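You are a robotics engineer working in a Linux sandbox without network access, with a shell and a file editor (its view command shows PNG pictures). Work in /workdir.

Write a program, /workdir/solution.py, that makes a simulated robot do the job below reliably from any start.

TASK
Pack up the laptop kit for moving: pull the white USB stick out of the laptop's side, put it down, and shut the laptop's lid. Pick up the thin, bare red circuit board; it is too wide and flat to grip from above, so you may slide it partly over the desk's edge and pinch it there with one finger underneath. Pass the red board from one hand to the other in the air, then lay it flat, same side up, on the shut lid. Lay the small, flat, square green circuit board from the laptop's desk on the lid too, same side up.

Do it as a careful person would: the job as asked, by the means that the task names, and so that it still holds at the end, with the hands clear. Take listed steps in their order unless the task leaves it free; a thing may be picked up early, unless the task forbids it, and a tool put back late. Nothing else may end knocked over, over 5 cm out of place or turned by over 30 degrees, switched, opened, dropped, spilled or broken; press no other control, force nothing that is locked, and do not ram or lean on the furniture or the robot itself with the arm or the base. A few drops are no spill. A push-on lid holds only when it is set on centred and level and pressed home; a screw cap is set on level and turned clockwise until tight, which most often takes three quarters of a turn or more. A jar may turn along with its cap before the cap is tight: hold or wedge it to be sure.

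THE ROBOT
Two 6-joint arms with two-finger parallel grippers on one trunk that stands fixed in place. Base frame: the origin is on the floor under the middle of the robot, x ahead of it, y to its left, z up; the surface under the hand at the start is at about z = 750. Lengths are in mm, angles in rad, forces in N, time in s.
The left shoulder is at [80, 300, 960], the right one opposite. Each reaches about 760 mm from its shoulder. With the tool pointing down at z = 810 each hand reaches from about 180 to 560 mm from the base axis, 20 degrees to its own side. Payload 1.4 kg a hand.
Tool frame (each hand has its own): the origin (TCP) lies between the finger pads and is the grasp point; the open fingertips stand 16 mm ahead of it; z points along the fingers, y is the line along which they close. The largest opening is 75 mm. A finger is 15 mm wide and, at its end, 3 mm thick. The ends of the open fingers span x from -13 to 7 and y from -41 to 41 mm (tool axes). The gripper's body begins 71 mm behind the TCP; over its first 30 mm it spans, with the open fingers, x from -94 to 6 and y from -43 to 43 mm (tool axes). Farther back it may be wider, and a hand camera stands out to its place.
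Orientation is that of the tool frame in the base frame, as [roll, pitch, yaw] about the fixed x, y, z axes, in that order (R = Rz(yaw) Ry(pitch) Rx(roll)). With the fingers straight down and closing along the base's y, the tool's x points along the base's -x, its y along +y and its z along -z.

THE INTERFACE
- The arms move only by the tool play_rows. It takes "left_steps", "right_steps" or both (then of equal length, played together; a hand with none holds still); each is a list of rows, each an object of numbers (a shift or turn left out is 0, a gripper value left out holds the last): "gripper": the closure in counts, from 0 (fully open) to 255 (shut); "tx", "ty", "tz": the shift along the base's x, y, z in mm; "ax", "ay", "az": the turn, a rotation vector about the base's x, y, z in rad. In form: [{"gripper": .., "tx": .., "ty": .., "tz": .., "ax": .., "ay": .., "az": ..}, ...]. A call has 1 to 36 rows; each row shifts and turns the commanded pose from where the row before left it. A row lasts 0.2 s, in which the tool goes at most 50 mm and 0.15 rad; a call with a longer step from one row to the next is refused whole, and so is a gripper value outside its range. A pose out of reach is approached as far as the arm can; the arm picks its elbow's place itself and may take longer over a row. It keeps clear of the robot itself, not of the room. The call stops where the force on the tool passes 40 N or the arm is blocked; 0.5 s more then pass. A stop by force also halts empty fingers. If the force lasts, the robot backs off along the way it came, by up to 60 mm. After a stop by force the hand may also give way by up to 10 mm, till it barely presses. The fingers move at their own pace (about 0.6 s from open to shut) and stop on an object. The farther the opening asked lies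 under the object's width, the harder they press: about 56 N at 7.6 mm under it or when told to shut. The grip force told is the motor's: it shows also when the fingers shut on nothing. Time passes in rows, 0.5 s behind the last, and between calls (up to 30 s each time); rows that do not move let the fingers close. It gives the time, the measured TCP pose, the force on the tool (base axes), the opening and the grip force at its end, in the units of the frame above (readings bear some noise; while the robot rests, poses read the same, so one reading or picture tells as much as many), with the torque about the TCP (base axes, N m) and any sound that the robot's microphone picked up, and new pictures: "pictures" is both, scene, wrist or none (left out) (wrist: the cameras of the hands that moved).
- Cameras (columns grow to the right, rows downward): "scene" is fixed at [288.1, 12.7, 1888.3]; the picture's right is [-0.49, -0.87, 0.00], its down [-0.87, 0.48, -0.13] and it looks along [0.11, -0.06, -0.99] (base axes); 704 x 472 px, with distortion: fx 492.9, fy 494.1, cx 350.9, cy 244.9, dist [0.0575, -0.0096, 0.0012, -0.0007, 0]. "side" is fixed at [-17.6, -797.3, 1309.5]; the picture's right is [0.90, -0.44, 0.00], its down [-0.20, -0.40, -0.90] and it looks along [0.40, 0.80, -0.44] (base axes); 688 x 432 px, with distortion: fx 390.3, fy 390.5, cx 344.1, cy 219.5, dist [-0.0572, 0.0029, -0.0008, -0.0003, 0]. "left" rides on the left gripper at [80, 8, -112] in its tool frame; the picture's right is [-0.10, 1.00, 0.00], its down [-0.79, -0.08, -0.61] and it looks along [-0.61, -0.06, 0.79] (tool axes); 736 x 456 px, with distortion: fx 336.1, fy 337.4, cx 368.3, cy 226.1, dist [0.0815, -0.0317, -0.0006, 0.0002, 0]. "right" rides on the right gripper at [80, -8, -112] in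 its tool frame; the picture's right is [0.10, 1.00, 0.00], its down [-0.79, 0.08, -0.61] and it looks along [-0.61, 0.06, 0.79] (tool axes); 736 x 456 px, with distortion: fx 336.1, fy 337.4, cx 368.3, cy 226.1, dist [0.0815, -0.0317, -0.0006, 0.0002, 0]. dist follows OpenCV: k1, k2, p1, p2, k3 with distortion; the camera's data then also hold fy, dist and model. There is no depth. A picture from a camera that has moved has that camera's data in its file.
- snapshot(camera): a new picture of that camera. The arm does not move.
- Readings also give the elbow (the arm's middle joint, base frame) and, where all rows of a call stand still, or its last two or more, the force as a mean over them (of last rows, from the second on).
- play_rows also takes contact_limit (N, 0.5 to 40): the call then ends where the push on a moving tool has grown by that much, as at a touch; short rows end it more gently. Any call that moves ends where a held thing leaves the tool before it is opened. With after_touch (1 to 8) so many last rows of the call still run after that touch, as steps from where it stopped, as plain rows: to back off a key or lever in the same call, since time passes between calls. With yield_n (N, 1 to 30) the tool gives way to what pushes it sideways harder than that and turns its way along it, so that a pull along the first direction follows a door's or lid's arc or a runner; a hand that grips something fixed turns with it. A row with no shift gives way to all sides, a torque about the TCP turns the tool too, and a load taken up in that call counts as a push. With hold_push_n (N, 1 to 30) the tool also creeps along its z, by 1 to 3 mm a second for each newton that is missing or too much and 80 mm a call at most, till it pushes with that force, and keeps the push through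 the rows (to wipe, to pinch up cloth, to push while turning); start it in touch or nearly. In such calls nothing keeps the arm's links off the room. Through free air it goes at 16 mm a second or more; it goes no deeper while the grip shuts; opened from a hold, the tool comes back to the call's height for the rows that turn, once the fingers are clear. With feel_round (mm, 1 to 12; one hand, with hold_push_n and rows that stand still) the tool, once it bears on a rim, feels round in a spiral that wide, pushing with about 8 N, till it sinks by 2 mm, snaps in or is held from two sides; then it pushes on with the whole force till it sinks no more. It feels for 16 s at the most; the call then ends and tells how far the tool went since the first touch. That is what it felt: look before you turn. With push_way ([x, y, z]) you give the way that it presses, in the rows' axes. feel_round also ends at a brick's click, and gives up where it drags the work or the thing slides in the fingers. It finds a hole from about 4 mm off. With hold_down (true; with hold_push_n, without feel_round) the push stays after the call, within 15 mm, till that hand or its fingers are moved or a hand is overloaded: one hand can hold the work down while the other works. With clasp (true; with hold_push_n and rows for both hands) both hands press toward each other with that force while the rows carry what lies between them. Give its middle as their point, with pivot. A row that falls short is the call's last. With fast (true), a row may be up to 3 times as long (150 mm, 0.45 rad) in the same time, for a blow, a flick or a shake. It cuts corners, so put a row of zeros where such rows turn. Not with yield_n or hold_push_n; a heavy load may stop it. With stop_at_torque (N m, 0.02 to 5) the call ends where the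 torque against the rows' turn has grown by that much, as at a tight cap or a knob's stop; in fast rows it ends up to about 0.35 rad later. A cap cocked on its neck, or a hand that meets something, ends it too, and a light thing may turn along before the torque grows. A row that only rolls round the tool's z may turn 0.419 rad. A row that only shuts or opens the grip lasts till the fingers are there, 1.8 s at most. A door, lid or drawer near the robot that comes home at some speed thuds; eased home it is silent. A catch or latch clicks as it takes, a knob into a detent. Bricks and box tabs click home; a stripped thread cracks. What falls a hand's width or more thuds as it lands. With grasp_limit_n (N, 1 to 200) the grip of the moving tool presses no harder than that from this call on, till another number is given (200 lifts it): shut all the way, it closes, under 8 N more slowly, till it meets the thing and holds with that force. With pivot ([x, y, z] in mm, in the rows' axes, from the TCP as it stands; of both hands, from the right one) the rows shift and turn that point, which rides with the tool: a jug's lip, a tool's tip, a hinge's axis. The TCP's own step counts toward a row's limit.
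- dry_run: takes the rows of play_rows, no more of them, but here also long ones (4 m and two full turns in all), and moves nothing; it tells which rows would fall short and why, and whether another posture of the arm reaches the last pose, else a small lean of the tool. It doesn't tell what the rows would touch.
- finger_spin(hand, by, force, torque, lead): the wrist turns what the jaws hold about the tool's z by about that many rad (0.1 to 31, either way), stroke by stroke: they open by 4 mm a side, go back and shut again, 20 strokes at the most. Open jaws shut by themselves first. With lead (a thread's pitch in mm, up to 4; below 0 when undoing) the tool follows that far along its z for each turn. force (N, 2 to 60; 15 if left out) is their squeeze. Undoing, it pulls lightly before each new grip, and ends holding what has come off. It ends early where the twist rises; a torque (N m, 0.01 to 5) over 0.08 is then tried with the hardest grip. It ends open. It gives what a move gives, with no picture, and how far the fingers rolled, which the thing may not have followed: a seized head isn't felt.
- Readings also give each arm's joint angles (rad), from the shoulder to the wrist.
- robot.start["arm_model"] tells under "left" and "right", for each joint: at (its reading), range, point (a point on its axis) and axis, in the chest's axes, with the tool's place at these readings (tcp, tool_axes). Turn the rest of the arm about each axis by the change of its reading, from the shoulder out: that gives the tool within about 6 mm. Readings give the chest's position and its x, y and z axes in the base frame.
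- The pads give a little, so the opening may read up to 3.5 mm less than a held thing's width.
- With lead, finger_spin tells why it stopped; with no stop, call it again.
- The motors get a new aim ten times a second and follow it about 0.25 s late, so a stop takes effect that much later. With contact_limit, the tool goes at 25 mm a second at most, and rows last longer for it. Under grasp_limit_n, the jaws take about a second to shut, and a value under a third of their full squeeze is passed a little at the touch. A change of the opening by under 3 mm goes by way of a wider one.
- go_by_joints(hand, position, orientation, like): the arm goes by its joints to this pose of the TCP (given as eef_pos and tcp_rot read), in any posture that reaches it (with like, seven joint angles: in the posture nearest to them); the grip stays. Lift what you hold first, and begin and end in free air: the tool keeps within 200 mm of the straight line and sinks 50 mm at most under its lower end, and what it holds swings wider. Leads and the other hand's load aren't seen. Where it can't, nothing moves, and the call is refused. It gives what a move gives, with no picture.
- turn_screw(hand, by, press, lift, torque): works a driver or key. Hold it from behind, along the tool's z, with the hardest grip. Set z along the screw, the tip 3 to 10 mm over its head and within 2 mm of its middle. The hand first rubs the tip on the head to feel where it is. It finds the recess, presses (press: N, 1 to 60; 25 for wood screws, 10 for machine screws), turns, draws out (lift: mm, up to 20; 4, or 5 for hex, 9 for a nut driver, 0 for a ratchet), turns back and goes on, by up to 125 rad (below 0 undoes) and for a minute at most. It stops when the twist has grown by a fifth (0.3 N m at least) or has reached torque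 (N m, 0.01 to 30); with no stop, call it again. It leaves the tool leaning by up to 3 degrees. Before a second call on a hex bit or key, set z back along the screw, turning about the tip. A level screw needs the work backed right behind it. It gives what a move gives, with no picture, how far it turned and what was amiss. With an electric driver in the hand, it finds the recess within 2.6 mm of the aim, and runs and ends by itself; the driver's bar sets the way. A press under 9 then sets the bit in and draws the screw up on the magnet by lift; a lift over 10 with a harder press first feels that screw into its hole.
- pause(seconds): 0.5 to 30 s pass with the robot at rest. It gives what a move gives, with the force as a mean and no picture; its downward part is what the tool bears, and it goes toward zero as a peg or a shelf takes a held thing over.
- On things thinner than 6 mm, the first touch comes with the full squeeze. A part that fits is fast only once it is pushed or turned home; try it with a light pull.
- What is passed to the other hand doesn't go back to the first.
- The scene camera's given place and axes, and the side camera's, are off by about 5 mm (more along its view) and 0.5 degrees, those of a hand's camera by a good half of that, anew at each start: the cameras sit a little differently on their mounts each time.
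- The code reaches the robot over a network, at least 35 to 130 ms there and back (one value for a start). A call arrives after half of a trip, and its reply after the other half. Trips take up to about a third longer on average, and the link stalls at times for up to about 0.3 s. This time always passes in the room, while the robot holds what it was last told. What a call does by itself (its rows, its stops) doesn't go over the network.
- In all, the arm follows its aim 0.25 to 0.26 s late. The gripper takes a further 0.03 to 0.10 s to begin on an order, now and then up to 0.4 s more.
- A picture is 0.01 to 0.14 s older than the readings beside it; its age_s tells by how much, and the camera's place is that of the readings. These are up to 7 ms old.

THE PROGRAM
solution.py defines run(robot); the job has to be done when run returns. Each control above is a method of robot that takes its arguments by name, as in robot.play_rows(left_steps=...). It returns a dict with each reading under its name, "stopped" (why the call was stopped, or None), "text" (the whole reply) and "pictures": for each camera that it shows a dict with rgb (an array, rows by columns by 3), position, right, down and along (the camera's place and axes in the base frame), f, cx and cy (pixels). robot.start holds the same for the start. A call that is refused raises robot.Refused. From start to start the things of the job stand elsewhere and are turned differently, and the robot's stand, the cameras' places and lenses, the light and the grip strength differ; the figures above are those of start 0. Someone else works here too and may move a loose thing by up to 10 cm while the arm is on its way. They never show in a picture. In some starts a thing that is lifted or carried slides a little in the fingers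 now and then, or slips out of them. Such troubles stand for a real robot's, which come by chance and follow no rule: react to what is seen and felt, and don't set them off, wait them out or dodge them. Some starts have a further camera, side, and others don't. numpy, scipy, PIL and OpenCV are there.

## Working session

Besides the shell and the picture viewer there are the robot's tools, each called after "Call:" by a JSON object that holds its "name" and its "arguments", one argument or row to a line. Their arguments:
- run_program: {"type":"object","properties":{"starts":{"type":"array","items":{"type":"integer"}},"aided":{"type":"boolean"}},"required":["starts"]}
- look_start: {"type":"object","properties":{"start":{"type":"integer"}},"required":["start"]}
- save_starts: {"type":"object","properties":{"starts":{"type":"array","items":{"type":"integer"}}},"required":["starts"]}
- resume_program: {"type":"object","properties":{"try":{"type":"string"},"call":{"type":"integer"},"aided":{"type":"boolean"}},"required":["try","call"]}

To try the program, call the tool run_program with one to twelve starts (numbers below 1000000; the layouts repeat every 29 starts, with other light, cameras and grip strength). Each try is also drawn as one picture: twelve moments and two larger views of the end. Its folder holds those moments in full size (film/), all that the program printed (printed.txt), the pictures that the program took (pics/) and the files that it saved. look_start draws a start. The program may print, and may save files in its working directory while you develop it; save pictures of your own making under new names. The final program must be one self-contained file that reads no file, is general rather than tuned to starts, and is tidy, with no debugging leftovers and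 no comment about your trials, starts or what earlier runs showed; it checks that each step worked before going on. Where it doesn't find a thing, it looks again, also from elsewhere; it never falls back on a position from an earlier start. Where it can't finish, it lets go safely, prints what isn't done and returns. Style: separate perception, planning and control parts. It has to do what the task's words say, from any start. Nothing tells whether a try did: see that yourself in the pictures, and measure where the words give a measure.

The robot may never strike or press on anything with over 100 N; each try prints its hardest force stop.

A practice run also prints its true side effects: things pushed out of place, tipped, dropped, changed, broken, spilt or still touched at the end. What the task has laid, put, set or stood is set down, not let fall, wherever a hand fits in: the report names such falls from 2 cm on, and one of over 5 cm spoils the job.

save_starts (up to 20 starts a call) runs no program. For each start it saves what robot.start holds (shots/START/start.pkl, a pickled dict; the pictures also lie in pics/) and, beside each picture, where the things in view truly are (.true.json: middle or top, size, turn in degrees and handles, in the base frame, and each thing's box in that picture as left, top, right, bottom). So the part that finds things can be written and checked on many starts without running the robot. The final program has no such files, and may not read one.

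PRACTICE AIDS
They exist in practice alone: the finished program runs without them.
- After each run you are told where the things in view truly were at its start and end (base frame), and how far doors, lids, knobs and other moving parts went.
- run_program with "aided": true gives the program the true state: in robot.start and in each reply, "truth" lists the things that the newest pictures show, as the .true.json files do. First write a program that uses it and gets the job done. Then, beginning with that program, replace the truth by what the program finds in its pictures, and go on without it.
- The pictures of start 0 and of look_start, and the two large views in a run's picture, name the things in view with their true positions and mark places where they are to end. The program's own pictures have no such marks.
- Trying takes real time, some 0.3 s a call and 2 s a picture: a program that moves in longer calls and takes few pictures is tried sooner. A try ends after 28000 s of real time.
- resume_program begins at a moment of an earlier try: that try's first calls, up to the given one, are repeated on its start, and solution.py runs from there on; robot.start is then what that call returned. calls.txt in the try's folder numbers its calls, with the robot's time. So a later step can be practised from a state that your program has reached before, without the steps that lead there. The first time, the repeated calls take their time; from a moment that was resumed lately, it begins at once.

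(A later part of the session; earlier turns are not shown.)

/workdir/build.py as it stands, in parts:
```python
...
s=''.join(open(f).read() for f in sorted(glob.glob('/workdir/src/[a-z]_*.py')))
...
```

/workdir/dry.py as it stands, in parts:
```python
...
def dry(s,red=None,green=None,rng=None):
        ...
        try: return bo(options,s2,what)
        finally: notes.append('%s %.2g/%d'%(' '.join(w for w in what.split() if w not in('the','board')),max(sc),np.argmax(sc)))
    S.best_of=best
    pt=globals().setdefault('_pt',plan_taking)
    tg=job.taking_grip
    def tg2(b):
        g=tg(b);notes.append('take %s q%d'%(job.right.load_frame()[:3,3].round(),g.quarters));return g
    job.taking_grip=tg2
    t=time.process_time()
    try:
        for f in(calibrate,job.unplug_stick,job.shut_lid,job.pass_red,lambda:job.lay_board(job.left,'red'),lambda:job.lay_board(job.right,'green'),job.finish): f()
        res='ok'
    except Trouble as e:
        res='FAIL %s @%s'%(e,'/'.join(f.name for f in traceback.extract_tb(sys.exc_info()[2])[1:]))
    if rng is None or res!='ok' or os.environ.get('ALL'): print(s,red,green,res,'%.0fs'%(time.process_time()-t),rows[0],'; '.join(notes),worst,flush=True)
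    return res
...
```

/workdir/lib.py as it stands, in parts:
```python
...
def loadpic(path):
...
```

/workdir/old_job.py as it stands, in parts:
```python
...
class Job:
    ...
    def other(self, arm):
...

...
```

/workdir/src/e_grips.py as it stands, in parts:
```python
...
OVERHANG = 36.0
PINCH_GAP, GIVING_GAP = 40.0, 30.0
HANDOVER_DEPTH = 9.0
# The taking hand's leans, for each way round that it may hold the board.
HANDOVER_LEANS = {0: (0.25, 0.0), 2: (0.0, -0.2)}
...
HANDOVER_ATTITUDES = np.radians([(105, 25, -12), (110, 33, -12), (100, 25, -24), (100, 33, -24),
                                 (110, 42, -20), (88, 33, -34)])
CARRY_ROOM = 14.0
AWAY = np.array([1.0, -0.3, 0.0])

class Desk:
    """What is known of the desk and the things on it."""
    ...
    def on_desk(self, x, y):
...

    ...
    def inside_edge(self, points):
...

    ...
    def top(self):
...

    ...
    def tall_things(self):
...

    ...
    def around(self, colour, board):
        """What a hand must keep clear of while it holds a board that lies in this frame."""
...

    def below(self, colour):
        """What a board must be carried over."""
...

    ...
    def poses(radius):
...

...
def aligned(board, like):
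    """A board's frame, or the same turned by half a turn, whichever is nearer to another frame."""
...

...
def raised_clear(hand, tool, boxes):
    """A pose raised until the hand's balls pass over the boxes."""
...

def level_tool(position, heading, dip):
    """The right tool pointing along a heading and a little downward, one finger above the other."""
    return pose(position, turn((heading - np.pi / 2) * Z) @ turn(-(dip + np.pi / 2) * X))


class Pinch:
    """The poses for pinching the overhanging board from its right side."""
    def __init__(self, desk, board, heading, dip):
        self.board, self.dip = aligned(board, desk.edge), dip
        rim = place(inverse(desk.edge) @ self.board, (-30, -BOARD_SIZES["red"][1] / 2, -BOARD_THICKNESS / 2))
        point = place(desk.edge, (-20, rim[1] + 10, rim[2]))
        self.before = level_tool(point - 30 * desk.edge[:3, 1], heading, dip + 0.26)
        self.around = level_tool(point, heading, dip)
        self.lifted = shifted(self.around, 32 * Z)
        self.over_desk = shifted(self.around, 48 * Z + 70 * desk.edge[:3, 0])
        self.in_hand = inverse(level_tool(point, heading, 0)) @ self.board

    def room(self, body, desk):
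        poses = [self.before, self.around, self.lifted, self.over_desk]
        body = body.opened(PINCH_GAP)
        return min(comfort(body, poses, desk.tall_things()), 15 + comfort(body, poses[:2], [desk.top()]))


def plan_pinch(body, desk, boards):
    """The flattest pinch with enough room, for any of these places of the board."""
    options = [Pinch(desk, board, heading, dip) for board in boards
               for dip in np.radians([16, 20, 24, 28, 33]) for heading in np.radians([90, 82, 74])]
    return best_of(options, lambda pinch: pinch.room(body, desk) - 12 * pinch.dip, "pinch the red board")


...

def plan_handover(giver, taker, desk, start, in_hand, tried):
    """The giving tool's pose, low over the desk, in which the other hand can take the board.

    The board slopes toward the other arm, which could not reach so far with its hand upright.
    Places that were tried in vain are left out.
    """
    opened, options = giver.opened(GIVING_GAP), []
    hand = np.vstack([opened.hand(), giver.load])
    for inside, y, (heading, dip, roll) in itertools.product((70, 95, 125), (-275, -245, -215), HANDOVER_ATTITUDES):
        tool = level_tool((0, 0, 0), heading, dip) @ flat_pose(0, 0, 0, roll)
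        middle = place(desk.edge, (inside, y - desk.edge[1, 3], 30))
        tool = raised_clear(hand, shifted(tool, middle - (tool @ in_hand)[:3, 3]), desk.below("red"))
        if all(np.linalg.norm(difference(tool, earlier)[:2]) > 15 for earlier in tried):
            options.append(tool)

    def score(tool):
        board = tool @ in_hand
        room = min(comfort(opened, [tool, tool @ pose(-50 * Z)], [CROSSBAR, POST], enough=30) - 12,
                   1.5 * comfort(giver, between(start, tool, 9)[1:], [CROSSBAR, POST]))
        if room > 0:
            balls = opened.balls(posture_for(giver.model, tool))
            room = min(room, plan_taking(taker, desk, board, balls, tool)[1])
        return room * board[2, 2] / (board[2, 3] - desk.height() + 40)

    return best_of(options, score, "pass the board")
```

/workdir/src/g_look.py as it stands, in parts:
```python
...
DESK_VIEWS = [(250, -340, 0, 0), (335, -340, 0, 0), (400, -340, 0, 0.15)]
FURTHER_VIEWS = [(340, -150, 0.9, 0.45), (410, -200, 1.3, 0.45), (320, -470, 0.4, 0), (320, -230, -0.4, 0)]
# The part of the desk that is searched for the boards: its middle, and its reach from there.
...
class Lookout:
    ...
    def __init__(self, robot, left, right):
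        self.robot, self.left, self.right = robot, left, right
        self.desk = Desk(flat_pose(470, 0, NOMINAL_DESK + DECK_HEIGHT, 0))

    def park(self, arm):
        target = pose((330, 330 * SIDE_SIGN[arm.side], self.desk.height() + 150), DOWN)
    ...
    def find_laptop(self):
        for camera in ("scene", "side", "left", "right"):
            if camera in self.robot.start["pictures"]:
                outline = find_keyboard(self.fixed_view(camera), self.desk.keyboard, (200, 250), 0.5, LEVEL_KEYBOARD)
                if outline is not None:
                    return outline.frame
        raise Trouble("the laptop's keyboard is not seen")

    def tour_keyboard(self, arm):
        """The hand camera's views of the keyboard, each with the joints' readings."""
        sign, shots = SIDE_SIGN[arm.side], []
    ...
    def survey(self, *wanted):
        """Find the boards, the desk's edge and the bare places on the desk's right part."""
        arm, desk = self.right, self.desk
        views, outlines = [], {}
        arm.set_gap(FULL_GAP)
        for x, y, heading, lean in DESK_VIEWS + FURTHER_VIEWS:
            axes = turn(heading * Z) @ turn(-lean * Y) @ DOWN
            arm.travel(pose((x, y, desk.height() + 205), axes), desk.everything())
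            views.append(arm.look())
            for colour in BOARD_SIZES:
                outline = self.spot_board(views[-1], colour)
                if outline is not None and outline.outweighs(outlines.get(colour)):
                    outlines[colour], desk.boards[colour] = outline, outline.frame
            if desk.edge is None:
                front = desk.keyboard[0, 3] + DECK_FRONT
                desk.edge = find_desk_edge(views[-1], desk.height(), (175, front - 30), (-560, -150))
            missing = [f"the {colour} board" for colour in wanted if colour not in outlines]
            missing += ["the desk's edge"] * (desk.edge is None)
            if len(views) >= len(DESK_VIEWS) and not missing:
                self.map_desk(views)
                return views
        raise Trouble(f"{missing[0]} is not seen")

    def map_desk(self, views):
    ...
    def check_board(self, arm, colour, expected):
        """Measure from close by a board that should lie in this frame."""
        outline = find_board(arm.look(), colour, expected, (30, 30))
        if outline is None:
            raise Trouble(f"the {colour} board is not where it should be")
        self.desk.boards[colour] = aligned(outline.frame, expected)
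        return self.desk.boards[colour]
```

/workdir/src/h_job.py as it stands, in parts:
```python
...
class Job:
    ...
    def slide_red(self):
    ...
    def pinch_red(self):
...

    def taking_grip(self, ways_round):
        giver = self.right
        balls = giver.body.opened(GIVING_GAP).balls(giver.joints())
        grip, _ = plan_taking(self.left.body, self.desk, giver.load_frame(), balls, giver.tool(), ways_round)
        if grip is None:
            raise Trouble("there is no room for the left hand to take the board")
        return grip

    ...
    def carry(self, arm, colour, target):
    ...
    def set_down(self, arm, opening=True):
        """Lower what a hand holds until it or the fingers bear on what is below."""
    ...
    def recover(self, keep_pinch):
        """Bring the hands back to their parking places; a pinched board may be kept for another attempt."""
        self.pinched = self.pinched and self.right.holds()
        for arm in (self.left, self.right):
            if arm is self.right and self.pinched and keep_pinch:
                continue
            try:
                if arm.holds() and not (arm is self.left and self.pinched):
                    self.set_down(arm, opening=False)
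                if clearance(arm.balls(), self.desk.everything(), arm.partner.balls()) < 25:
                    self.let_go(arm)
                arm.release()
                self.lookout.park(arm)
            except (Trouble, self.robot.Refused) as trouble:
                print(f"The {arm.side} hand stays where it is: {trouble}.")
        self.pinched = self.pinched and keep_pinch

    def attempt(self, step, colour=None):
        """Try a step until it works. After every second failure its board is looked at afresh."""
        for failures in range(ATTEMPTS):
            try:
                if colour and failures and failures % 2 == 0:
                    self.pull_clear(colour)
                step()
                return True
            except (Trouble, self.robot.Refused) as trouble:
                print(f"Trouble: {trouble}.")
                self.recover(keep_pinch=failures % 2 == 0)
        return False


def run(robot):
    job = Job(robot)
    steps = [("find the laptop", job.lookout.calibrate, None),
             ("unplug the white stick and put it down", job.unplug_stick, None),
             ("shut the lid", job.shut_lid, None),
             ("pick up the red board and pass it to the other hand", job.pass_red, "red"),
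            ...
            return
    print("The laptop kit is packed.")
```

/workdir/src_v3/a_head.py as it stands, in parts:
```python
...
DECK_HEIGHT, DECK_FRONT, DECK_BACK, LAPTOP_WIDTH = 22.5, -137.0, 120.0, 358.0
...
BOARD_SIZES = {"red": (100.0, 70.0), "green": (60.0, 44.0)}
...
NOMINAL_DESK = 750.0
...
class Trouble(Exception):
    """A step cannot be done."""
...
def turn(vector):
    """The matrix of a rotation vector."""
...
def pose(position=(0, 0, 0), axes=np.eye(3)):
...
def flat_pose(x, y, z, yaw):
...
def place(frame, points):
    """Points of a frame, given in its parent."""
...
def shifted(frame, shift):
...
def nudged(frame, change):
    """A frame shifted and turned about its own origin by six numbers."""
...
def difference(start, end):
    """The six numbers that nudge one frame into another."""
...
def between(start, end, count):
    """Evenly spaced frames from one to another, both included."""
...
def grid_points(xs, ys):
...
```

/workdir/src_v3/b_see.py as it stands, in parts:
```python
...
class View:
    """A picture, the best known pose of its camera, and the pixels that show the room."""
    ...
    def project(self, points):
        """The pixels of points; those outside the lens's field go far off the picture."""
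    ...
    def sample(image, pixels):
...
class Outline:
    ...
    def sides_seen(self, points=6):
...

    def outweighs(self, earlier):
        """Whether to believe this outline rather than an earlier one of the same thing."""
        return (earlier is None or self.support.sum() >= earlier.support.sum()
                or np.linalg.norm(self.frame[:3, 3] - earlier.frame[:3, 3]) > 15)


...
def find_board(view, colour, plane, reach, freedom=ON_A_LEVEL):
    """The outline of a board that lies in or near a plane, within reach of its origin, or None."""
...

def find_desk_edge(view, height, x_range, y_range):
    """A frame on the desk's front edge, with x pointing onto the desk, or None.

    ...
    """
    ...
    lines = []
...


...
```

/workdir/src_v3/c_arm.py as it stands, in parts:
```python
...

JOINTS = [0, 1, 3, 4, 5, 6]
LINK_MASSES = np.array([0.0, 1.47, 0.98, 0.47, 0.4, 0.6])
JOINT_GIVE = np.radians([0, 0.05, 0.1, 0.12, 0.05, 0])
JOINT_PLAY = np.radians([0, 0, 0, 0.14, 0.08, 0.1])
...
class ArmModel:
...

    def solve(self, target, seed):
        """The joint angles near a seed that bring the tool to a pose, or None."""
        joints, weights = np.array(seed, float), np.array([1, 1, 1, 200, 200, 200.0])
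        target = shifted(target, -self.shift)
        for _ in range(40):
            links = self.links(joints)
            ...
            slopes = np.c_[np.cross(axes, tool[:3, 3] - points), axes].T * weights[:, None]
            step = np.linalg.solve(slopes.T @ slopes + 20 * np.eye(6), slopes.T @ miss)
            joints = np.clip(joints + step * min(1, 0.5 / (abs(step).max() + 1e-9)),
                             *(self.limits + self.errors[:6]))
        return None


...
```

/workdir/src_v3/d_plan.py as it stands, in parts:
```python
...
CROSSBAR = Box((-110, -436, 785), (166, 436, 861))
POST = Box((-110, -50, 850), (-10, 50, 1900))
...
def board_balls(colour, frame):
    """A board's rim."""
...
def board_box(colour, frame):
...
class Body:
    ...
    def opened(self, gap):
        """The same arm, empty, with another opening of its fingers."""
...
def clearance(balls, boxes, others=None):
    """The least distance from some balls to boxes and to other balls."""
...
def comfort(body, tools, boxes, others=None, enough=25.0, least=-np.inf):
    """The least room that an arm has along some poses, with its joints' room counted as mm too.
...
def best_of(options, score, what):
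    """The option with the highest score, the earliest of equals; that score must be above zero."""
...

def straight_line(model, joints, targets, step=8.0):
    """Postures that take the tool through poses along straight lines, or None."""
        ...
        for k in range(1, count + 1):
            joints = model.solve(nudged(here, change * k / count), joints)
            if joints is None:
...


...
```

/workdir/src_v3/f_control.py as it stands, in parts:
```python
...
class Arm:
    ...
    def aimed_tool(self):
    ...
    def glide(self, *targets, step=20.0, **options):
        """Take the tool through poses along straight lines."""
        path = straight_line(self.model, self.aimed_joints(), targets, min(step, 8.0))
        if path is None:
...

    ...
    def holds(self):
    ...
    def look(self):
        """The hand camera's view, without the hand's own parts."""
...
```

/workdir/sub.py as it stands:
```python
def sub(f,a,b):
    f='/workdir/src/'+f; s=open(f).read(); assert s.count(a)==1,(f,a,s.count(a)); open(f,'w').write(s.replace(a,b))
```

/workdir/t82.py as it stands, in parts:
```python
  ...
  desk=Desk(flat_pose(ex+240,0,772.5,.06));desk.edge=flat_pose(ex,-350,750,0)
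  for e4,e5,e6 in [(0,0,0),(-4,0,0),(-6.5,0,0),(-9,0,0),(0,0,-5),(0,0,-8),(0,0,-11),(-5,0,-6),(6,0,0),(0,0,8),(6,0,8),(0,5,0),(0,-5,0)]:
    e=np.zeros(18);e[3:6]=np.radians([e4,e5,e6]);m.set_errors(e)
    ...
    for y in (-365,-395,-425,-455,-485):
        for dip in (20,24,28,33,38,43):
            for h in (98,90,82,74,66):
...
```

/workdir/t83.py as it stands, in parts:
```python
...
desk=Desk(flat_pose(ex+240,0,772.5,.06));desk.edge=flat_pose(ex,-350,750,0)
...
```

```bash
cd /workdir && cat > e1.py <<'E'
from sub import sub
sub('c_arm.py','''    def solve(self, target, seed):
        """The joint angles near a seed that bring the tool to a pose, or None."""
        joints, weights = np.array(seed, float), np.array([1, 1, 1, 200, 200, 200.0])
        target = shifted(target, -self.shift)
''','''    def solve(self, target, seed, give=0.0):
        """The joint angles near a seed that bring the tool to a pose, or None.

        Where a joint comes to its end, the tool may stay turned off that pose by give.
        """
        joints, weights = np.array(seed, float), np.repeat([1.0, 40 if give else 200], 3)
        target = shifted(target, -self.shift)
        low, high = self.limits + self.errors[:6] + [[JOINT_MARGIN], [-JOINT_MARGIN]]
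''')
sub('c_arm.py','''            step = np.linalg.solve(slopes.T @ slopes + 20 * np.eye(6), slopes.T @ miss)
            joints = np.clip(joints + step * min(1, 0.5 / (abs(step).max() + 1e-9)),
                             *(self.limits + self.errors[:6]))
        return None
''','''            slopes[:, np.where(slopes.T @ miss < 0, joints <= low, joints >= high)] = 0
            step = np.linalg.solve(slopes.T @ slopes + 20 * np.eye(6), slopes.T @ miss)
            joints = np.clip(joints + step * min(1, 0.5 / (abs(step).max() + 1e-9)), low, high)
        return joints if np.linalg.norm(miss) < give * weights[-1] else None
''')
sub('c_arm.py','''JOINTS = [0, 1, 3, 4, 5, 6]
''','''JOINTS = [0, 1, 3, 4, 5, 6]
JOINT_MARGIN = 0.007
''')
sub('d_plan.py','''def straight_line(model, joints, targets, step=8.0):''','''def straight_line(model, joints, targets, step, give=0.0):''')
sub('d_plan.py','''model.solve(nudged(here, change * k / count), joints)''','''model.solve(nudged(here, change * k / count), joints, give)''')
sub('f_control.py','''targets, min(step, 8.0))''','''targets, min(step, 8.0), give=0.12)''')
sub('e_grips.py','''        self.before = level_tool(point - 30 * desk.edge[:3, 1], heading, dip + 0.26)
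''','''        self.before = level_tool(point - 30 * desk.edge[:3, 1], heading, dip + 0.26, -0.08)
''')
sub('e_grips.py','''        self.over_desk = shifted(self.around, 48 * Z + 70 * desk.edge[:3, 0])
''','''        self.over_desk = level_tool(point + desk.edge[:3, :3] @ (70, 40, 50), heading, dip, -0.08)
''')
sub('e_grips.py','''        poses = [self.before, self.around, self.lifted, self.over_desk]
''','''        poses = [self.before, self.around] + between(self.lifted, self.over_desk, 4)
''')
sub('e_grips.py','''def level_tool(position, heading, dip):
    """The right tool pointing along a heading and a little downward, one finger above the other."""
    return pose(position, turn((heading - np.pi / 2) * Z) @ turn(-(dip + np.pi / 2) * X))
''','''def level_tool(position, heading, dip, roll=0.0):
    """The right tool pointing along a heading and a little downward, one finger above the other."""
    return pose(position, turn((heading - np.pi / 2) * Z) @ turn(-(dip + np.pi / 2) * X) @ turn(roll * Z))
''')
sub('e_grips.py','''        tool = level_tool((0, 0, 0), heading, dip) @ flat_pose(0, 0, 0, roll)
''','''        tool = level_tool((0, 0, 0), heading, dip, roll)
''')
E
python3 e1.py; grep -n "straight_line" src/*.py; sed -i 's/    poses=\[p.before,p.around,p.lifted,p.over_desk\].*/    return p.room(body,desk)/; s/for dip in (20,24,28,33,38,43)/for dip in (16,20,24,28,33,38,43)/' t82.py; sed -i 's/\[(0,0,0),(-4,0,0),(-6.5,0,0),(-9,0,0),(0,0,-5),(0,0,-8),(0,0,-11),(-5,0,-6),(6,0,0),(0,0,8),(6,0,8),(0,5,0),(0,-5,0)\]/[(0,0,0),(-4,-2.4,-2.8),(-6.5,0,0),(-9,0,0),(0,0,-8),(0,0,-11),(-5,0,-6),(-7,0,-8),(0,5,0),(0,-5,0)]/' t82.py; python3 t82.py; python3 t83.py
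```

```text
src/d_plan.py:153:def straight_line(model, joints, targets, step, give=0.0):
src/d_plan.py:187:            path = straight_line(model, joints, [shifted(model.tool(joints), shift)], 15.0)
src/f_control.py:121:        path = straight_line(self.model, self.aimed_joints(), targets, min(step, 8.0), give=0.12)
[0.41 0.74 0.38 1.92 1.43 2.39] [-0.27 -0.69  0.16 -0.68 -0.21 -0.13]
215 (0, 0, 0) base [25.0, -455.0, 33.0, 90.0] | [[24.0, -485.0, 28.0, 66.0], [25.0, -455.0, 33.0, 90.0], [25.0, -485.0, 38.0, 90.0], [25.0, -485.0, 43.0, 90.0]]
215 (-4, -2.4, -2.8) base [21.0, -455.0, 33.0, 90.0] | [[19.0, -485.0, 28.0, 66.0], [21.0, -455.0, 33.0, 90.0], [25.0, -455.0, 38.0, 90.0], [25.0, -485.0, 43.0, 90.0]]
215 (-6.5, 0, 0) base [16.0, -455.0, 33.0, 82.0] | [[15.0, -485.0, 28.0, 66.0], [16.0, -485.0, 33.0, 74.0], [25.0, -455.0, 38.0, 90.0], [25.0, -485.0, 43.0, 90.0]]
215 (-9, 0, 0) base [14.0, -455.0, 33.0, 82.0] | [[8.0, -455.0, 28.0, 74.0], [14.0, -455.0, 33.0, 82.0], [18.0, -455.0, 38.0, 90.0], [21.0, -455.0, 43.0, 98.0]]
215 (0, 0, -8) base [25.0, -455.0, 33.0, 90.0] | [[21.0, -455.0, 28.0, 82.0], [25.0, -455.0, 33.0, 90.0], [25.0, -485.0, 38.0, 90.0], [23.0, -485.0, 43.0, 90.0]]
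215 (0, 0, -11) base [23.0, -455.0, 33.0, 90.0] | [[21.0, -455.0, 28.0, 82.0], [23.0, -455.0, 33.0, 90.0], [21.0, -485.0, 38.0, 90.0], [21.0, -455.0, 43.0, 98.0]]
215 (-5, 0, -6) base [16.0, -455.0, 33.0, 82.0] | [[8.0, -455.0, 28.0, 74.0], [16.0, -455.0, 33.0, 82.0], [23.0, -455.0, 38.0, 90.0], [21.0, -485.0, 43.0, 90.0]]
215 (-7, 0, -8) base [12.0, -455.0, 33.0, 82.0] | [[0.0, -425.0, 28.0, 82.0], [12.0, -455.0, 33.0, 82.0], [16.0, -455.0, 38.0, 90.0], [21.0, -455.0, 43.0, 98.0]]
215 (0, 5, 0) base [23.0, -455.0, 33.0, 90.0] | [[21.0, -485.0, 28.0, 66.0], [24.0, -485.0, 33.0, 74.0], [25.0, -485.0, 38.0, 82.0], [25.0, -485.0, 43.0, 90.0]]
215 (0, -5, 0) base [11.0, -455.0, 24.0, 90.0] | [[25.0, -485.0, 28.0, 74.0], [25.0, -485.0, 33.0, 82.0], [25.0, -485.0, 38.0, 90.0], [25.0, -485.0, 43.0, 90.0]]
265 (0, 0, 0) base [25.0, -425.0, 28.0, 90.0] | [[25.0, -425.0, 28.0, 90.0], [25.0, -425.0, 33.0, 90.0], [25.0, -455.0, 38.0, 90.0], [25.0, -485.0, 43.0, 90.0]]
265 (-4, -2.4, -2.8) base [18.0, -425.0, 24.0, 82.0] | [[17.0, -425.0, 28.0, 90.0], [19.0, -425.0, 33.0, 90.0], [19.0, -425.0, 38.0, 98.0], [21.0, -455.0, 43.0, 98.0]]
265 (-6.5, 0, 0) base [21.0, -425.0, 33.0, 90.0] | [[18.0, -425.0, 28.0, 82.0], [21.0, -425.0, 33.0, 90.0], [20.0, -455.0, 38.0, 90.0], [21.0, -455.0, 43.0, 98.0]]
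265 (-9, 0, 0) base [12.0, -425.0, 28.0, 82.0] | [[12.0, -425.0, 28.0, 82.0], [13.0, -425.0, 33.0, 90.0], [13.0, -425.0, 38.0, 98.0], [18.0, -425.0, 43.0, 98.0]]
265 (0, 0, -8) base [21.0, -425.0, 28.0, 90.0] | [[21.0, -425.0, 28.0, 90.0], [18.0, -455.0, 33.0, 90.0], [19.0, -455.0, 38.0, 98.0], [21.0, -485.0, 43.0, 98.0]]
265 (0, 0, -11) base [13.0, -425.0, 16.0, 74.0] | [[14.0, -425.0, 28.0, 90.0], [16.0, -425.0, 33.0, 98.0], [14.0, -455.0, 38.0, 98.0], [14.0, -485.0, 43.0, 98.0]]
265 (-5, 0, -6) base [12.0, -425.0, 20.0, 74.0] | [[10.0, -395.0, 28.0, 90.0], [13.0, -395.0, 33.0, 98.0], [16.0, -425.0, 38.0, 98.0], [15.0, -455.0, 43.0, 98.0]]
265 (-7, 0, -8) base [-inf, -395.0, 16.0, 90.0] | [[-6.0, -365.0, 28.0, 98.0], [-inf, -365.0, 33.0, 98.0], [-inf, -365.0, 38.0, 98.0], [-inf, -365.0, 43.0, 98.0]]
265 (0, 5, 0) base [25.0, -455.0, 28.0, 74.0] | [[25.0, -455.0, 28.0, 74.0], [25.0, -425.0, 33.0, 90.0], [25.0, -455.0, 38.0, 90.0], [25.0, -485.0, 43.0, 90.0]]
265 (0, -5, 0) base [25.0, -455.0, 24.0, 74.0] | [[25.0, -425.0, 28.0, 90.0], [25.0, -425.0, 33.0, 90.0], [25.0, -455.0, 38.0, 90.0], [25.0, -485.0, 43.0, 90.0]]
-425 28 82 [ 63.  68. 107.] bar 41 top 12; [ 74.  64. 105.] bar 22 top 13; [ 78.  64. 105.] bar 22 top 16; [ 75.  52. 110.] bar 49 top 25
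-395 24 90 [ 66.  70. 102.] bar 25 top 10; [ 76.  66. 102.] bar 11 top 13; [ 80.  66. 102.] bar 11 top 16; [ 79.  53. 105.] bar 53 top 14
-395 33 90 [ 57.  72. 107.] bar 17 top 10; [ 67.  67. 106.] bar 5 top 6; [ 71.  67. 106.] bar 5 top 6; [ 70.  55. 112.] bar 52 top 25
-395 33 98 [ 60.  76. 102.] bar 27 top 5; [ 71.  71. 103.] bar 13 top 0; [ 75.  71. 103.] bar 13 top 16; [ 75.  60. 108.] bar 60 top 25
-425 38 98 [ 59.  78. 101.] bar 49 top 5; [ 71.  74. 103.] bar 33 top 4; [ 75.  74. 103.] bar 33 top 15; [ 75.  64. 108.] bar 61 top 25
-365 28 98 [ 60.  73. 102.] bar 7 top 3; [ 70.  68. 102.] bar -43 top -43; [ 74.  68. 102.] bar -43 top -43; [ 75.  55. 107.] bar 61 top 25
-365 38 106 [ 53.  78. 102.] bar 9 top 2; [ 64.  73. 104.] bar -38 top -38; [ 68.  73. 104.] bar -38 top -38; [ 71.  62. 110.] bar 66 top 25
-425 24 74 [ 63.  63. 109.] bar 35 top 12; [ 73.  59. 106.] bar 16 top 12; [ 77.  59. 106.] bar 16 top 15; [ 72.  45. 111.] bar 39 top 18
-425 16 74 [ 72.  61. 104.] bar 41 top 11; [ 82.  57. 101.] bar 22 top 11; [ 85.  57. 101.] bar 22 top 15; [ 81.  43. 103.] bar 40 top -5
[-53.29  51.64 106.99  74.58  51.6  110.34]
[[ 397.96 -354.34  776.22]
 [ 297.99 -356.45  775.77]
 [ 299.14 -418.05  809.  ]
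 [ 399.11 -415.94  809.45]]
[-53.55  53.05 105.85  74.42  51.81 101.55]
[[ 396.63 -348.92  785.96]
 [ 297.97 -358.17  772.56]
 [ 298.99 -419.06  807.06]
 [ 397.65 -409.82  820.46]]
```

```bash
cd /workdir && grep -h "plan_pinch dip" runs/02[0-9]*/log.txt runs/03*/log.txt | awk '{print $3}' | sort | uniq -c; grep -h "best_of pinch" runs/02[0-9]*/log.txt runs/03*/log.txt | grep "n 15" | awk '{print $NF}' | sort -n | uniq -c | tr '\n' ';'; echo; grep -h -A4 "best_of pinch the red board .* n 15 k 1[2-4]" runs/0[23]*/log.txt | head -20 | cut -c1-170
```

```text
      4 20
      2 24
     67 28
     14 33
      2 5;      2 8;     11 10;     14 11;      7 12;
    best_of pinch the red board 11.8 n 15 k 12
    plan_pinch dip 33 at [ 242.5 -450.1  752.4] (0.2s)
    best_of pass the board 0.2 n 54 k 12
    plan_handover [ 310.6 -248.1  808.8][-0.2  0.9 -0.4] (1.2s)
#114 t226 r pass_red/pinch_red/set_gap tool [ 291.4 -426.8  806. ] miss [-4.1  1.9 -2.9] F [ 1.7 -0.6 -0.4] gap 40.1  
--
    best_of pinch the red board 15.5 n 15 k 12
    plan_pinch dip 33 at [ 242.  -434.4  752.6] (0.3s)
    best_of pass the board 0.2 n 54 k 12
    plan_handover [ 309.3 -248.6  796.9][-0.2  0.9 -0.4] (1.6s)
#108 t211 r pass_red/pinch_red/set_gap tool [ 288.2 -410.3  804.5] miss [-1.4  0.4 -1.2] F [ 0.8 -1.  -2. ] gap 40.3  
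--
    best_of pinch the red board 18.1 n 15 k 12
    plan_pinch dip 33 at [ 242.6 -433.3  752.5] (0.2s)
    best_of pass the board 0.2 n 54 k 12
    plan_handover [ 309.9 -249.2  796.4][-0.2  0.9 -0.4] (1.0s)
#91 t180 r pass_red/pinch_red/set_gap tool [ 289.2 -411.1  803.4] miss [-1.7  1.1 -0.3] F [-1.2  0.  -0.6] gap 40.1  
--
    best_of pinch the red board 14.3 n 15 k 12
    plan_pinch dip 33 at [ 243.5 -448.   753.5] (0.2s)
```

```bash
cd /workdir && cat > t84.py <<'E'
import re,glob,numpy as np
rows=[]
for f in sorted(glob.glob('runs/0[123]*/log.txt')):
    T={};surv=False;sid=0;nv=0
    for l in open(f):
        m=re.search(r'truth (bare circuit board|control board) \[(.*?)\] (\S+) (\S+)',l)
        if m: T['red' if 'bare' in m[1] else 'green']=([float(x) for x in m[2].split(',')],float(m[3]),float(m[4]))
        if l.startswith('#'): surv='survey/look' in l
        m=re.search(r'find_board (\w+) z(\d+) \[(.*?)\] yaw (\S+) tilt \S+ \[(.*?)\]',l)
        if m and surv and m[1] in T:
            p=np.array(m[3].split(),float);t=T[m[1]];s=np.array(m[5].split(),int)
            if t[2]<2 and abs(p[2]-t[0][2])<12: rows.append((np.hypot(*(p[:2]-t[0][:2])),abs((float(m[4])-t[1]+90)%180-90),s,m[1],f[5:-8]))
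print(len(rows))
for r in rows:
    if r[0]>9 or r[1]>6: print('%.0f %.0f'%r[:2],*r[2:])
for k in (4,6,8,10,12): print(k,[ '%s %.2f'%(c,np.mean([r[2].min()>=k for r in rows if r[3]==c])) for c in('red','green')])
for k in (50,60,70): print(k,[ '%s %.2f'%(c,np.mean([r[2].sum()>=k for r in rows if r[3]==c])) for c in('red','green')])
E
python3 t84.py
```

```text
682
9 1 [ 5  6 24 24] red 013_start0
10 1 [13 13 24 24] red 014_start18
11 1 [ 0 19 24 12] red 014_start5
11 1 [ 8 10 24 24] red 015_start1
11 90 [19 10  3 24] green 015_start1
10 0 [15 16 24 24] red 015_start10
13 0 [ 6  7 24 24] red 015_start11
12 0 [ 6  8 24 24] red 015_start7
11 0 [24 24 24 24] red 017_start13
9 0 [ 0 20 24 13] red 017_start13
7 89 [21  0  7 24] green 017_start9
10 0 [22 24 19 24] green 019_start200
11 0 [14 15 24 24] red 019_start203
12 0 [ 8  5 24 24] red 019_start204
11 90 [20 20  5  6] green 019_start205
12 88 [19 21  5  7] green 019_start205
11 0 [ 5  6 24 24] red 019_start205
13 0 [ 6  0 24 24] red 019_start205
12 0 [ 6  3 24 24] red 019_start205
10 1 [ 0 24 24 14] red 019_start206
12 88 [17 19  6  0] green 019_start207
11 0 [ 9 24 24 21] red 019_start208
11 1 [21  2 23 24] red 019_start209
10 1 [22 14 23 24] red 019_start209
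10 1 [20 11 23 24] red 019_start209
12 1 [13 14 24 24] red 020_start1004
11 0 [ 9  5 24 24] red 020_start1005
13 0 [11  3 24 24] red 020_start1005
11 1 [ 6  8 24 24] red 020_start1006
8 9 [ 6 13 11 17] green 027_start201
17 0 [ 6  0 24 24] red 027_start201
9 1 [24 24 24 24] red 027_start202
12 90 [20 20  8  6] green 027_start205
11 89 [20 21  4  7] green 027_start205
12 0 [ 7  0 24 24] red 027_start205
12 88 [20 21  5  6] green 027_start205
15 0 [ 6  0 24 24] red 027_start205
13 0 [ 6  0 24 24] red 027_start205
13 0 [ 7  4 24 24] red 027_start205
12 2 [11 24  8  0] green 027_start206
11 1 [19 23  6  0] green 027_start206
12 1 [ 5  6 24 24] red 028_start0
10 1 [24 24 24 24] red 028_start28
10 1 [ 0 24 24 13] red 028_start3
18 89 [20 24  1 24] red 029_start17
14 0 [23 24 21 24] green 029_start17
18 90 [ 4 24 19 24] red 029_start17
15 0 [24 24 17 24] green 029_start17
9 0 [21 24 23 24] green 029_start17
17 90 [20 24  1 24] red 029_start17
14 0 [24 24 16 24] green 029_start17
19 90 [ 0 24 20 24] red 029_start17
14 0 [24 24 19 24] green 029_start17
18 90 [ 1 24 19 24] red 029_start17
14 0 [24 24 19 24] green 029_start17
17 89 [20 24  1 24] red 029_start17
16 0 [24 24 18 24] green 029_start17
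9 1 [21 24 22 24] green 029_start17
18 90 [20 24  1 24] red 029_start17
14 0 [24 24 16 24] green 029_start17
19 90 [ 1 24 20 24] red 029_start17
14 0 [24 24 17 24] green 029_start17
11 0 [18 19 24 24] red 029_start22
12 0 [18 19 24 24] red 029_start22
18 89 [19 16  0 15] red 029_start25
18 89 [18 16  0 15] red 029_start25
18 89 [19 15  0 14] red 029_start25
22 89 [16 19  1  6] red 034_start2016
4 ['red 0.54', 'green 0.78']
6 ['red 0.48', 'green 0.74']
8 ['red 0.43', 'green 0.68']
10 ['red 0.39', 'green 0.62']
12 ['red 0.36', 'green 0.54']
50 ['red 0.93', 'green 0.98']
60 ['red 0.75', 'green 0.89']
70 ['red 0.57', 'green 0.76']
```

```bash
cd /workdir && cat > e2.py <<'E'
from sub import sub
sub('e_grips.py','''(70, 40, 50), heading, dip, -0.08)''','''(70, 40, 50), heading, dip, -0.16)''')
sub('e_grips.py','''        return min(comfort(body, poses, desk.tall_things()), 15 + comfort(body, poses[:2], [desk.top()]))
''','''        return min(comfort(body, poses, desk.tall_things(), enough=20), 15 + comfort(body, poses[:2], [desk.top()]))
''')
sub('e_grips.py','''    """The flattest pinch with enough room, for any of these places of the board."""
    options = [Pinch(desk, board, heading, dip) for board in boards
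               for dip in np.radians([16, 20, 24, 28, 33]) for heading in np.radians([90, 82, 74])]
    return best_of(options, lambda pinch: pinch.room(body, desk) - 12 * pinch.dip, "pinch the red board")
''','''    """The pinch with enough room that is nearest to the best dip, for any of these places of the board."""
    options = [Pinch(desk, board, heading, dip) for board in boards
               for dip in np.radians([16, 20, 24, 28, 33]) for heading in np.radians([82, 74, 90])]
    return best_of(options, lambda pinch: pinch.room(body, desk) - 25 * abs(pinch.dip - PINCH_DIP),
                   "pinch the red board")
''')
sub('e_grips.py','''PINCH_GAP, GIVING_GAP = 40.0, 30.0
''','''PINCH_GAP, GIVING_GAP = 40.0, 30.0
PINCH_DIP = np.radians(27)
''')
# places where the pinched board is held out
sub('e_grips.py','''def plan_handover(giver, taker, desk, start, in_hand, tried):''','''def held_out(giver, desk, in_hand, ys, attitudes):
    """Poses of the pinching tool that hold the red board low over the desk."""
    hand = np.vstack([giver.opened(GIVING_GAP).hand(), giver.load])
    for inside, y, attitude in itertools.product((70, 95, 125), ys, attitudes):
        tool = level_tool((0, 0, 0), *attitude)
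        middle = place(desk.edge, (inside, y - desk.edge[1, 3], 30))
        yield raised_clear(hand, shifted(tool, middle - (tool @ in_hand)[:3, 3]), desk.below("red"))


def plan_unloading(giver, desk, start, in_hand):
    """The pinching tool's pose over a free place, with room to draw the lower finger out from under the board."""
    def score(tool):
        low = shifted(tool, -CARRY_ROOM * Z)
        spot = desk.on_desk(*(tool @ in_hand)[:2, 3])
        free = min(clearance(np.array([[*spot[:3, 3], 60]]), desk.around("red", spot)), desk.inside_edge(spot[:3, 3]) - 70)
        return min(free, comfort(giver, between(start, tool, 6)[1:] + [low, low @ pose(-40 * Z)], [CROSSBAR, POST]))

    return max([start, *held_out(giver, desk, in_hand, (-380, -340, -300, -260), [UNLOADING_ATTITUDE])], key=score)


def plan_handover(giver, taker, desk, start, in_hand, tried):''')
sub('e_grips.py','''    opened, options = giver.opened(GIVING_GAP), []
    hand = np.vstack([opened.hand(), giver.load])
    for inside, y, (heading, dip, roll) in itertools.product((70, 95, 125), (-275, -245, -215), HANDOVER_ATTITUDES):
        tool = level_tool((0, 0, 0), heading, dip, roll)
        middle = place(desk.edge, (inside, y - desk.edge[1, 3], 30))
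        tool = raised_clear(hand, shifted(tool, middle - (tool @ in_hand)[:3, 3]), desk.below("red"))
        if all(np.linalg.norm(difference(tool, earlier)[:2]) > 15 for earlier in tried):
            options.append(tool)
''','''    opened = giver.opened(GIVING_GAP)
    options = [tool for tool in held_out(giver, desk, in_hand, (-275, -245, -215), HANDOVER_ATTITUDES)
               if all(np.linalg.norm(difference(tool, earlier)[:2]) > 15 for earlier in tried)]
''')
sub('e_grips.py','''CARRY_ROOM = 14.0
''','''UNLOADING_ATTITUDE = np.radians((98, 25, -8))
CARRY_ROOM = 14.0
''')
sub('h_job.py','''                if arm.holds() and not (arm is self.left and self.pinched):
                    self.set_down(arm, opening=False)
''','''                if arm is self.right and self.pinched:
                    self.unpinch()
                elif arm.holds() and not self.pinched:
                    self.set_down(arm, opening=False)
''')
sub('h_job.py','''        self.pinched = self.pinched and keep_pinch
''','''        self.pinched = self.pinched and self.right.holds()
''')
sub('h_job.py','''    def taking_grip(self, ways_round):''','''    def unpinch(self):
        """Lay the pinched board back on the desk."""
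        arm = self.right
        self.carry(arm, "red", plan_unloading(arm.body, self.desk, arm.aimed_tool(), arm.in_hand))
        self.set_down(arm)

    def taking_grip(self, ways_round):''')
sub('h_job.py','''                if colour and failures and failures % 2 == 0:''','''                if colour and failures and failures % 2 == 0 and not self.pinched:''')
# whole outlines
sub('b_see.py','''    def outweighs(self, earlier):
        """Whether to believe this outline rather than an earlier one of the same thing."""
        return (earlier is None or self.support.sum() >= earlier.support.sum()
                or np.linalg.norm(self.frame[:3, 3] - earlier.frame[:3, 3]) > 15)
''','''    def is_whole(self):
        """Whether all sides are seen; with one hidden, length and width may have been mixed up."""
        return self.sides_seen(9) == 4

    def outweighs(self, earlier):
        """Whether to believe this outline rather than an earlier one of the same thing."""
        if earlier is None or self.is_whole() or np.linalg.norm(self.frame[:3, 3] - earlier.frame[:3, 3]) > 30:
            return True
        return not earlier.is_whole() and self.support.sum() >= earlier.support.sum()
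''')
sub('g_look.py','''        views, outlines = [], {}
''','''        views, seen = [], set()
''')
sub('g_look.py','''                if outline is not None and outline.outweighs(outlines.get(colour)):
                    outlines[colour], desk.boards[colour] = outline, outline.frame
''','''                if outline is not None:
                    if outline.outweighs(self.outlines.get(colour)):
                        self.outlines[colour] = outline
                    desk.boards[colour] = self.outlines[colour].frame
                    seen.add(colour)
''')
sub('g_look.py','''            missing = [f"the {colour} board" for colour in wanted if colour not in outlines]
            missing += ["the desk's edge"] * (desk.edge is None)
            if len(views) >= len(DESK_VIEWS) and not missing:
                self.map_desk(views)
                return views
        raise Trouble(f"{missing[0]} is not seen")
''','''            missing = [f"the {colour} board" for colour in wanted if colour not in seen]
            missing += ["the desk's edge"] * (desk.edge is None)
            if len(views) >= len(DESK_VIEWS) and not missing and all(self.outlines[c].is_whole() for c in wanted):
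                break
        if missing:
            raise Trouble(f"{missing[0]} is not seen")
        self.map_desk(views)
        return views
''')
sub('g_look.py','''FURTHER_VIEWS = [(340, -150, 0.9, 0.45), (410, -200, 1.3, 0.45), (320, -470, 0.4, 0), (320, -230, -0.4, 0)]''',
'''FURTHER_VIEWS = [(320, -470, 0.4, 0), (320, -230, -0.4, 0), (340, -150, 0.9, 0.45), (410, -200, 1.3, 0.45)]''')
sub('g_look.py','''        self.desk = Desk(flat_pose(470, 0, NOMINAL_DESK + DECK_HEIGHT, 0))
''','''        self.desk = Desk(flat_pose(470, 0, NOMINAL_DESK + DECK_HEIGHT, 0))
        self.outlines, self.patterns = {}, {colour: [] for colour in BOARD_SIZES}
''')
sub('g_look.py','''        outline = find_board(arm.look(), colour, expected, (30, 30))
        if outline is None:
            raise Trouble(f"the {colour} board is not where it should be")
        self.desk.boards[colour] = aligned(outline.frame, expected)
        return self.desk.boards[colour]
''','''        view = arm.look()
        outline = find_board(view, colour, expected, (30, 30))
        if outline is None:
            raise Trouble(f"the {colour} board is not where it should be")
        self.patterns[colour].append(pattern_strength(view, outline))
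        self.outlines[colour], self.desk.boards[colour] = outline, aligned(outline.frame, expected)
        return self.desk.boards[colour]

    def turned_over(self, colour):
        """Whether a board last showed another face than at first: one is printed, the other plain."""
        first, last = self.patterns[colour][0], self.patterns[colour][-1]
        return max(first, last) > 4 * min(first, last)
''')
sub('b_see.py','''def find_desk_edge(''','''def pattern_strength(view, outline):
    """How much fine pattern the face within an outline shows, as a share of its brightness."""
    axes = [np.arange(9 - length / 2, length / 2 - 9, 0.7) for length in outline.size]
    pixels = view.project(place(outline.frame, grid_points(*axes)))
    light = cv2.GaussianBlur(view.sample(view.rgb.mean(2), pixels), (0, 0), 1.0)
    fine = abs(light - cv2.GaussianBlur(light, (0, 0), 3.0)) / (light + 20)
    return np.percentile(fine[cv2.erode(view.sample(view.clear, pixels), np.ones((9, 9))) > 0.99], 85)


def find_desk_edge(''')
sub('h_job.py','''    print("The laptop kit is packed.")
''','''    turned = [f"lay the {colour} board same side up" for colour in BOARD_SIZES if job.lookout.turned_over(colour)]
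    print("Not done: " + "; ".join(turned) + "." if turned else "The laptop kit is packed.")
''')
E
python3 e2.py && python3 build.py dev && cat > t85.py <<'E'
# pattern strength on recorded close looks (camera as given: errors are taken up by a wide search)
from S import *
import sys,os
def last_of(d,side):
    return sorted(glob.glob(d+'/pics/*_%s.png'%side))
out={'red':[],'green':[]}
for d in sorted(glob.glob('runs/03[13]_*')):
    res=[]
    for f in last_of(d,'left')[-1:]+last_of(d,'right')[8:]:
        p=loadpic(f[:-4]) if not f.endswith('x') else None
        v=View(p)
        if v.frame[2,3]>975 or v.frame[2,3]<880: continue
        dd=v.frame[:3,2]; 
        for col in BOARD_SIZES:
            z=788 if (f==last_of(d,'left')[-1] or f==last_of(d,'right')[-1]) else 755
            c=v.frame[:3,3]+dd*(z-v.frame[2,3])/dd[2]
            o=find_board(v,col,flat_pose(*c,0),(60,60),np.array([4,4,8,.06,.06,.08]))
            if o is not None and o.is_whole(): s=pattern_strength(v,o);res.append('%s%s %.3f'%(f.split('/')[-1][:3],col[0],s));out[col].append(s)
    print(d[-4:],'; '.join(res),flush=True)
E
grep -n "def loadpic" -A8 lib.py
```

```text
11:def loadpic(path):
12-    p=json.load(open(path.replace('.png','.json')))
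13-    for k in ['position','right','down','along','dist']: p[k]=np.array(p[k],float)
14-    p['rgb']=cv2.imread(path)[:,:,::-1].copy()
15-    return p
16-def camR(p): return np.array([p['right'],p['down'],p['along']],float)
17-def proj(p,X):
18-    X=np.asarray(X,float); c=(X-p['position'])@camR(p).T
19-    x=c[...,0]/c[...,2]; y=c[...,1]/c[...,2]
```

```bash
cd /workdir && sed -i "s/p=loadpic(f\[:-4\]).*/p=loadpic(f)/" t85.py && python3 t85.py
```

```text
2001 163r 0.092; 098g 0.197; 113g 0.196; 117r 0.091; 133r 0.107; 175g 0.196; 189g 0.170
2002 166r 0.095; 096g 0.183; 115g 0.195; 118r 0.117; 134r 0.108; 178g 0.199; 190g 0.183
2003 147r 0.091; 095r 0.112; 112r 0.101; 159g 0.161; 173g 0.180
2004 192r 0.092; 099g 0.164; 115g 0.194; 119r 0.059; 133r 0.098; 153r 0.097; 204g 0.196; 216g 0.196
2005 168r 0.086; 097g 0.191; 113g 0.178; 117r 0.121; 134r 0.112; 180g 0.174; 194g 0.190
2006 162r 0.095; 112r 0.098; 129r 0.109; 174g 0.158; 186g 0.160
2007 150r 0.104; 092r 0.110; 115r 0.118; 162g 0.195; 176g 0.179
2008 170r 0.092; 102g 0.175; 117g 0.178; 120r 0.110; 141r 0.109; 182g 0.178; 194g 0.164
2009 170r 0.080; 096g 0.201; 112g 0.181; 116r 0.115; 137r 0.113; 182g 0.182; 197g 0.182
2010 162r 0.086; 095g 0.186; 108g 0.179; 112r 0.102; 129r 0.103; 174g 0.183
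2011 234r 0.085; 095g 0.200; 118g 0.173; 161g 0.182; 179g 0.176; 182r 0.105; 200r 0.107; 246g 0.173; 259g 0.161
2012 152r 0.098; 118r 0.115; 180g 0.160
2013 239r 0.010; 096g 0.162; 111g 0.183; 115r 0.117; 135r 0.116; 178g 0.174; 191g 0.177; 194r 0.011; 212r 0.013; 251g 0.197; 262g 0.157
2014 143r 0.097; 094r 0.119; 113r 0.112; 155g 0.167; 171g 0.160
2015 180r 0.095; 093g 0.183; 109g 0.205; 134r 0.103; 150r 0.107; 199g 0.195; 212g 0.202
2016 204r 0.077; 096r 0.110; 112r 0.106; 134r 0.107; 156r 0.120; 173r 0.116; 216g 0.162; 228g 0.165
2017 171r 0.083; 103g 0.167; 119g 0.177; 123r 0.107; 141r 0.107; 183g 0.173
2018 144r 0.078; 095r 0.101; 114r 0.107; 156g 0.168; 171g 0.174
2019 166r 0.079; 107g 0.173; 111r 0.098; 131r 0.115; 178g 0.181; 190g 0.174
2020 166r 0.099; 094g 0.195; 109g 0.163; 113r 0.110; 131r 0.118; 179g 0.170; 191g 0.160
2021 168r 0.095; 095g 0.190; 110g 0.202; 114r 0.098; 133r 0.098; 180g 0.208; 197g 0.194
2022 095g 0.166; 108g 0.171; 112r 0.100; 127r 0.105; 171g 0.171; 185g 0.163
2023 177r 0.089; 104g 0.202; 119g 0.186; 122r 0.108; 142r 0.104; 189g 0.181; 207g 0.167
2024 182r 0.091; 112g 0.190; 131r 0.110; 147r 0.105; 194g 0.170
```

```bash
cd /workdir && cat > e3.py <<'E'
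from sub import sub
sub('b_see.py','''    return np.percentile(fine[cv2.erode(view.sample(view.clear, pixels), np.ones((9, 9))) > 0.99], 85)
''','''    return np.percentile(fine * cv2.erode(view.sample(view.clear, pixels), np.ones((9, 9))), 85)
''')
sub('g_look.py','''        first, last = self.patterns[colour][0], self.patterns[colour][-1]
        return max(first, last) > 4 * min(first, last)
''','''        ends = self.patterns[colour][:1] + self.patterns[colour][-1:]
        return bool(ends) and max(ends) > 3.5 * min(ends)
''')
sub('e_grips.py','''        low = shifted(tool, -CARRY_ROOM * Z)
        spot = desk.on_desk(*(tool @ in_hand)[:2, 3])
        free = min(clearance(np.array([[*spot[:3, 3], 60]]), desk.around("red", spot)), desk.inside_edge(spot[:3, 3]) - 70)
        return min(free, comfort(giver, between(start, tool, 6)[1:] + [low, low @ pose(-40 * Z)], [CROSSBAR, POST]))
''','''        low, spot = shifted(tool, -CARRY_ROOM * Z), desk.on_desk(*(tool @ in_hand)[:2, 3])
        return min(clearance(np.c_[[spot[:3, 3]], 60], desk.around("red", spot)), desk.inside_edge(spot[:3, 3]) - 60,
                   comfort(giver, between(start, tool, 6)[1:] + [low, low @ pose(-40 * Z)], [CROSSBAR, POST]))
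''')
E
python3 e3.py; python3 - <<'E'
s=open('/workdir/dry.py').read()
if 'UNPINCH' not in s:
    s=s.replace("    t=time.process_time()\n    try:\n        for f in(calibrate,job.unplug_stick,job.shut_lid,job.pass_red,","""    def detour():
        if not os.environ.get('UNPINCH'): return
        L.survey();job.slide_red();job.pinch_red()
        if s%2:
            job.carry(job.right,'red',plan_handover(job.right.body,job.left.body,desk,job.right.aimed_tool(),job.right.in_hand,[]))
        job.unpinch();job.pinched=False
        notes.append('unl %s green %.0f'%(world['red'][:2,3].round(),clearance(board_balls('green',world['green']),[board_box('red',world['red'])])))
        L.park(job.right)
    t=time.process_time()
    try:
        for f in(calibrate,job.unplug_stick,job.shut_lid,detour,job.pass_red,""")
    open('/workdir/dry.py','w').write(s)
E
export OMP_NUM_THREADS=1 OPENBLAS_NUM_THREADS=1; (REAL=1.4 ALL=1 timeout 570 python3 mc.py 125,141,177,$(seq -s, 300 360) > /tmp/mc_a.txt 2>&1 &  UNPINCH=1 REAL=1.4 ALL=1 timeout 570 python3 mc.py 400 460 > /tmp/mc_b.txt 2>&1; wait); wc -l /tmp/mc_a.txt /tmp/mc_b.txt; grep -h -A1 "FAIL\|Error" /tmp/mc_a.txt /tmp/mc_b.txt | cut -c1-520; grep -o "unl [^;]*" /tmp/mc_b.txt | tr '\n' ';'
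```

```text
   47 /tmp/mc_a.txt
   34 /tmp/mc_b.txt
   81 total
18 (357, -414, 43) (308, -326, -11) FAIL there is no room to pinch the red board @pass_red/slide_red/plan_pinch/best/best_of 6s 446 shut lid 12/0; pinch red -4.5/71 {'read': (53, 'tour_keyboard'), 'bar': (58, 'tour_keyboard'), 'joint': (24, 'survey'), 'arm': (168, 'tour_keyboard')}
   case 308
unl [ 340. -300.] green 46;unl [ 340. -300.] green 93;unl [ 310. -300.] green 131;unl [ 360. -260.] green 13;unl [ 360. -300.] green 179;unl [ 360. -300.] green 139;unl [ 360. -260.] green 82;unl [ 360. -260.] green 115;unl [ 360. -300.] green 81;unl [ 360. -300.] green 44;unl [ 360. -300.] green 32;unl [ 360. -260.] green 123;unl [ 285. -380.] green 37;unl [ 360. -300.] green 124;unl [ 360. -260.] green 58;unl [ 360. -260.] green 24;unl [ 298. -415.] green 56;unl [ 360. -300.] green 41;unl [ 360. -300.] green 82;unl [ 360. -300.] green 130;unl [ 360. -260.] green 79;unl [ 340. -245.] green 98;unl [ 340. -300.] green 152;unl [ 310. -340.] green 51;unl [ 298. -415.] green 13;unl [ 335. -215.] green 5;unl [ 360. -260.] green 186;unl [ 310. -245.] green 96;unl [ 360. -260.] green 66;unl [ 340. -260.] green 8;unl [ 340. -260.] green 135;unl [ 340. -245.] green 177;unl [ 360. -300.] green 40;unl [ 360. -300.] green 180;
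```

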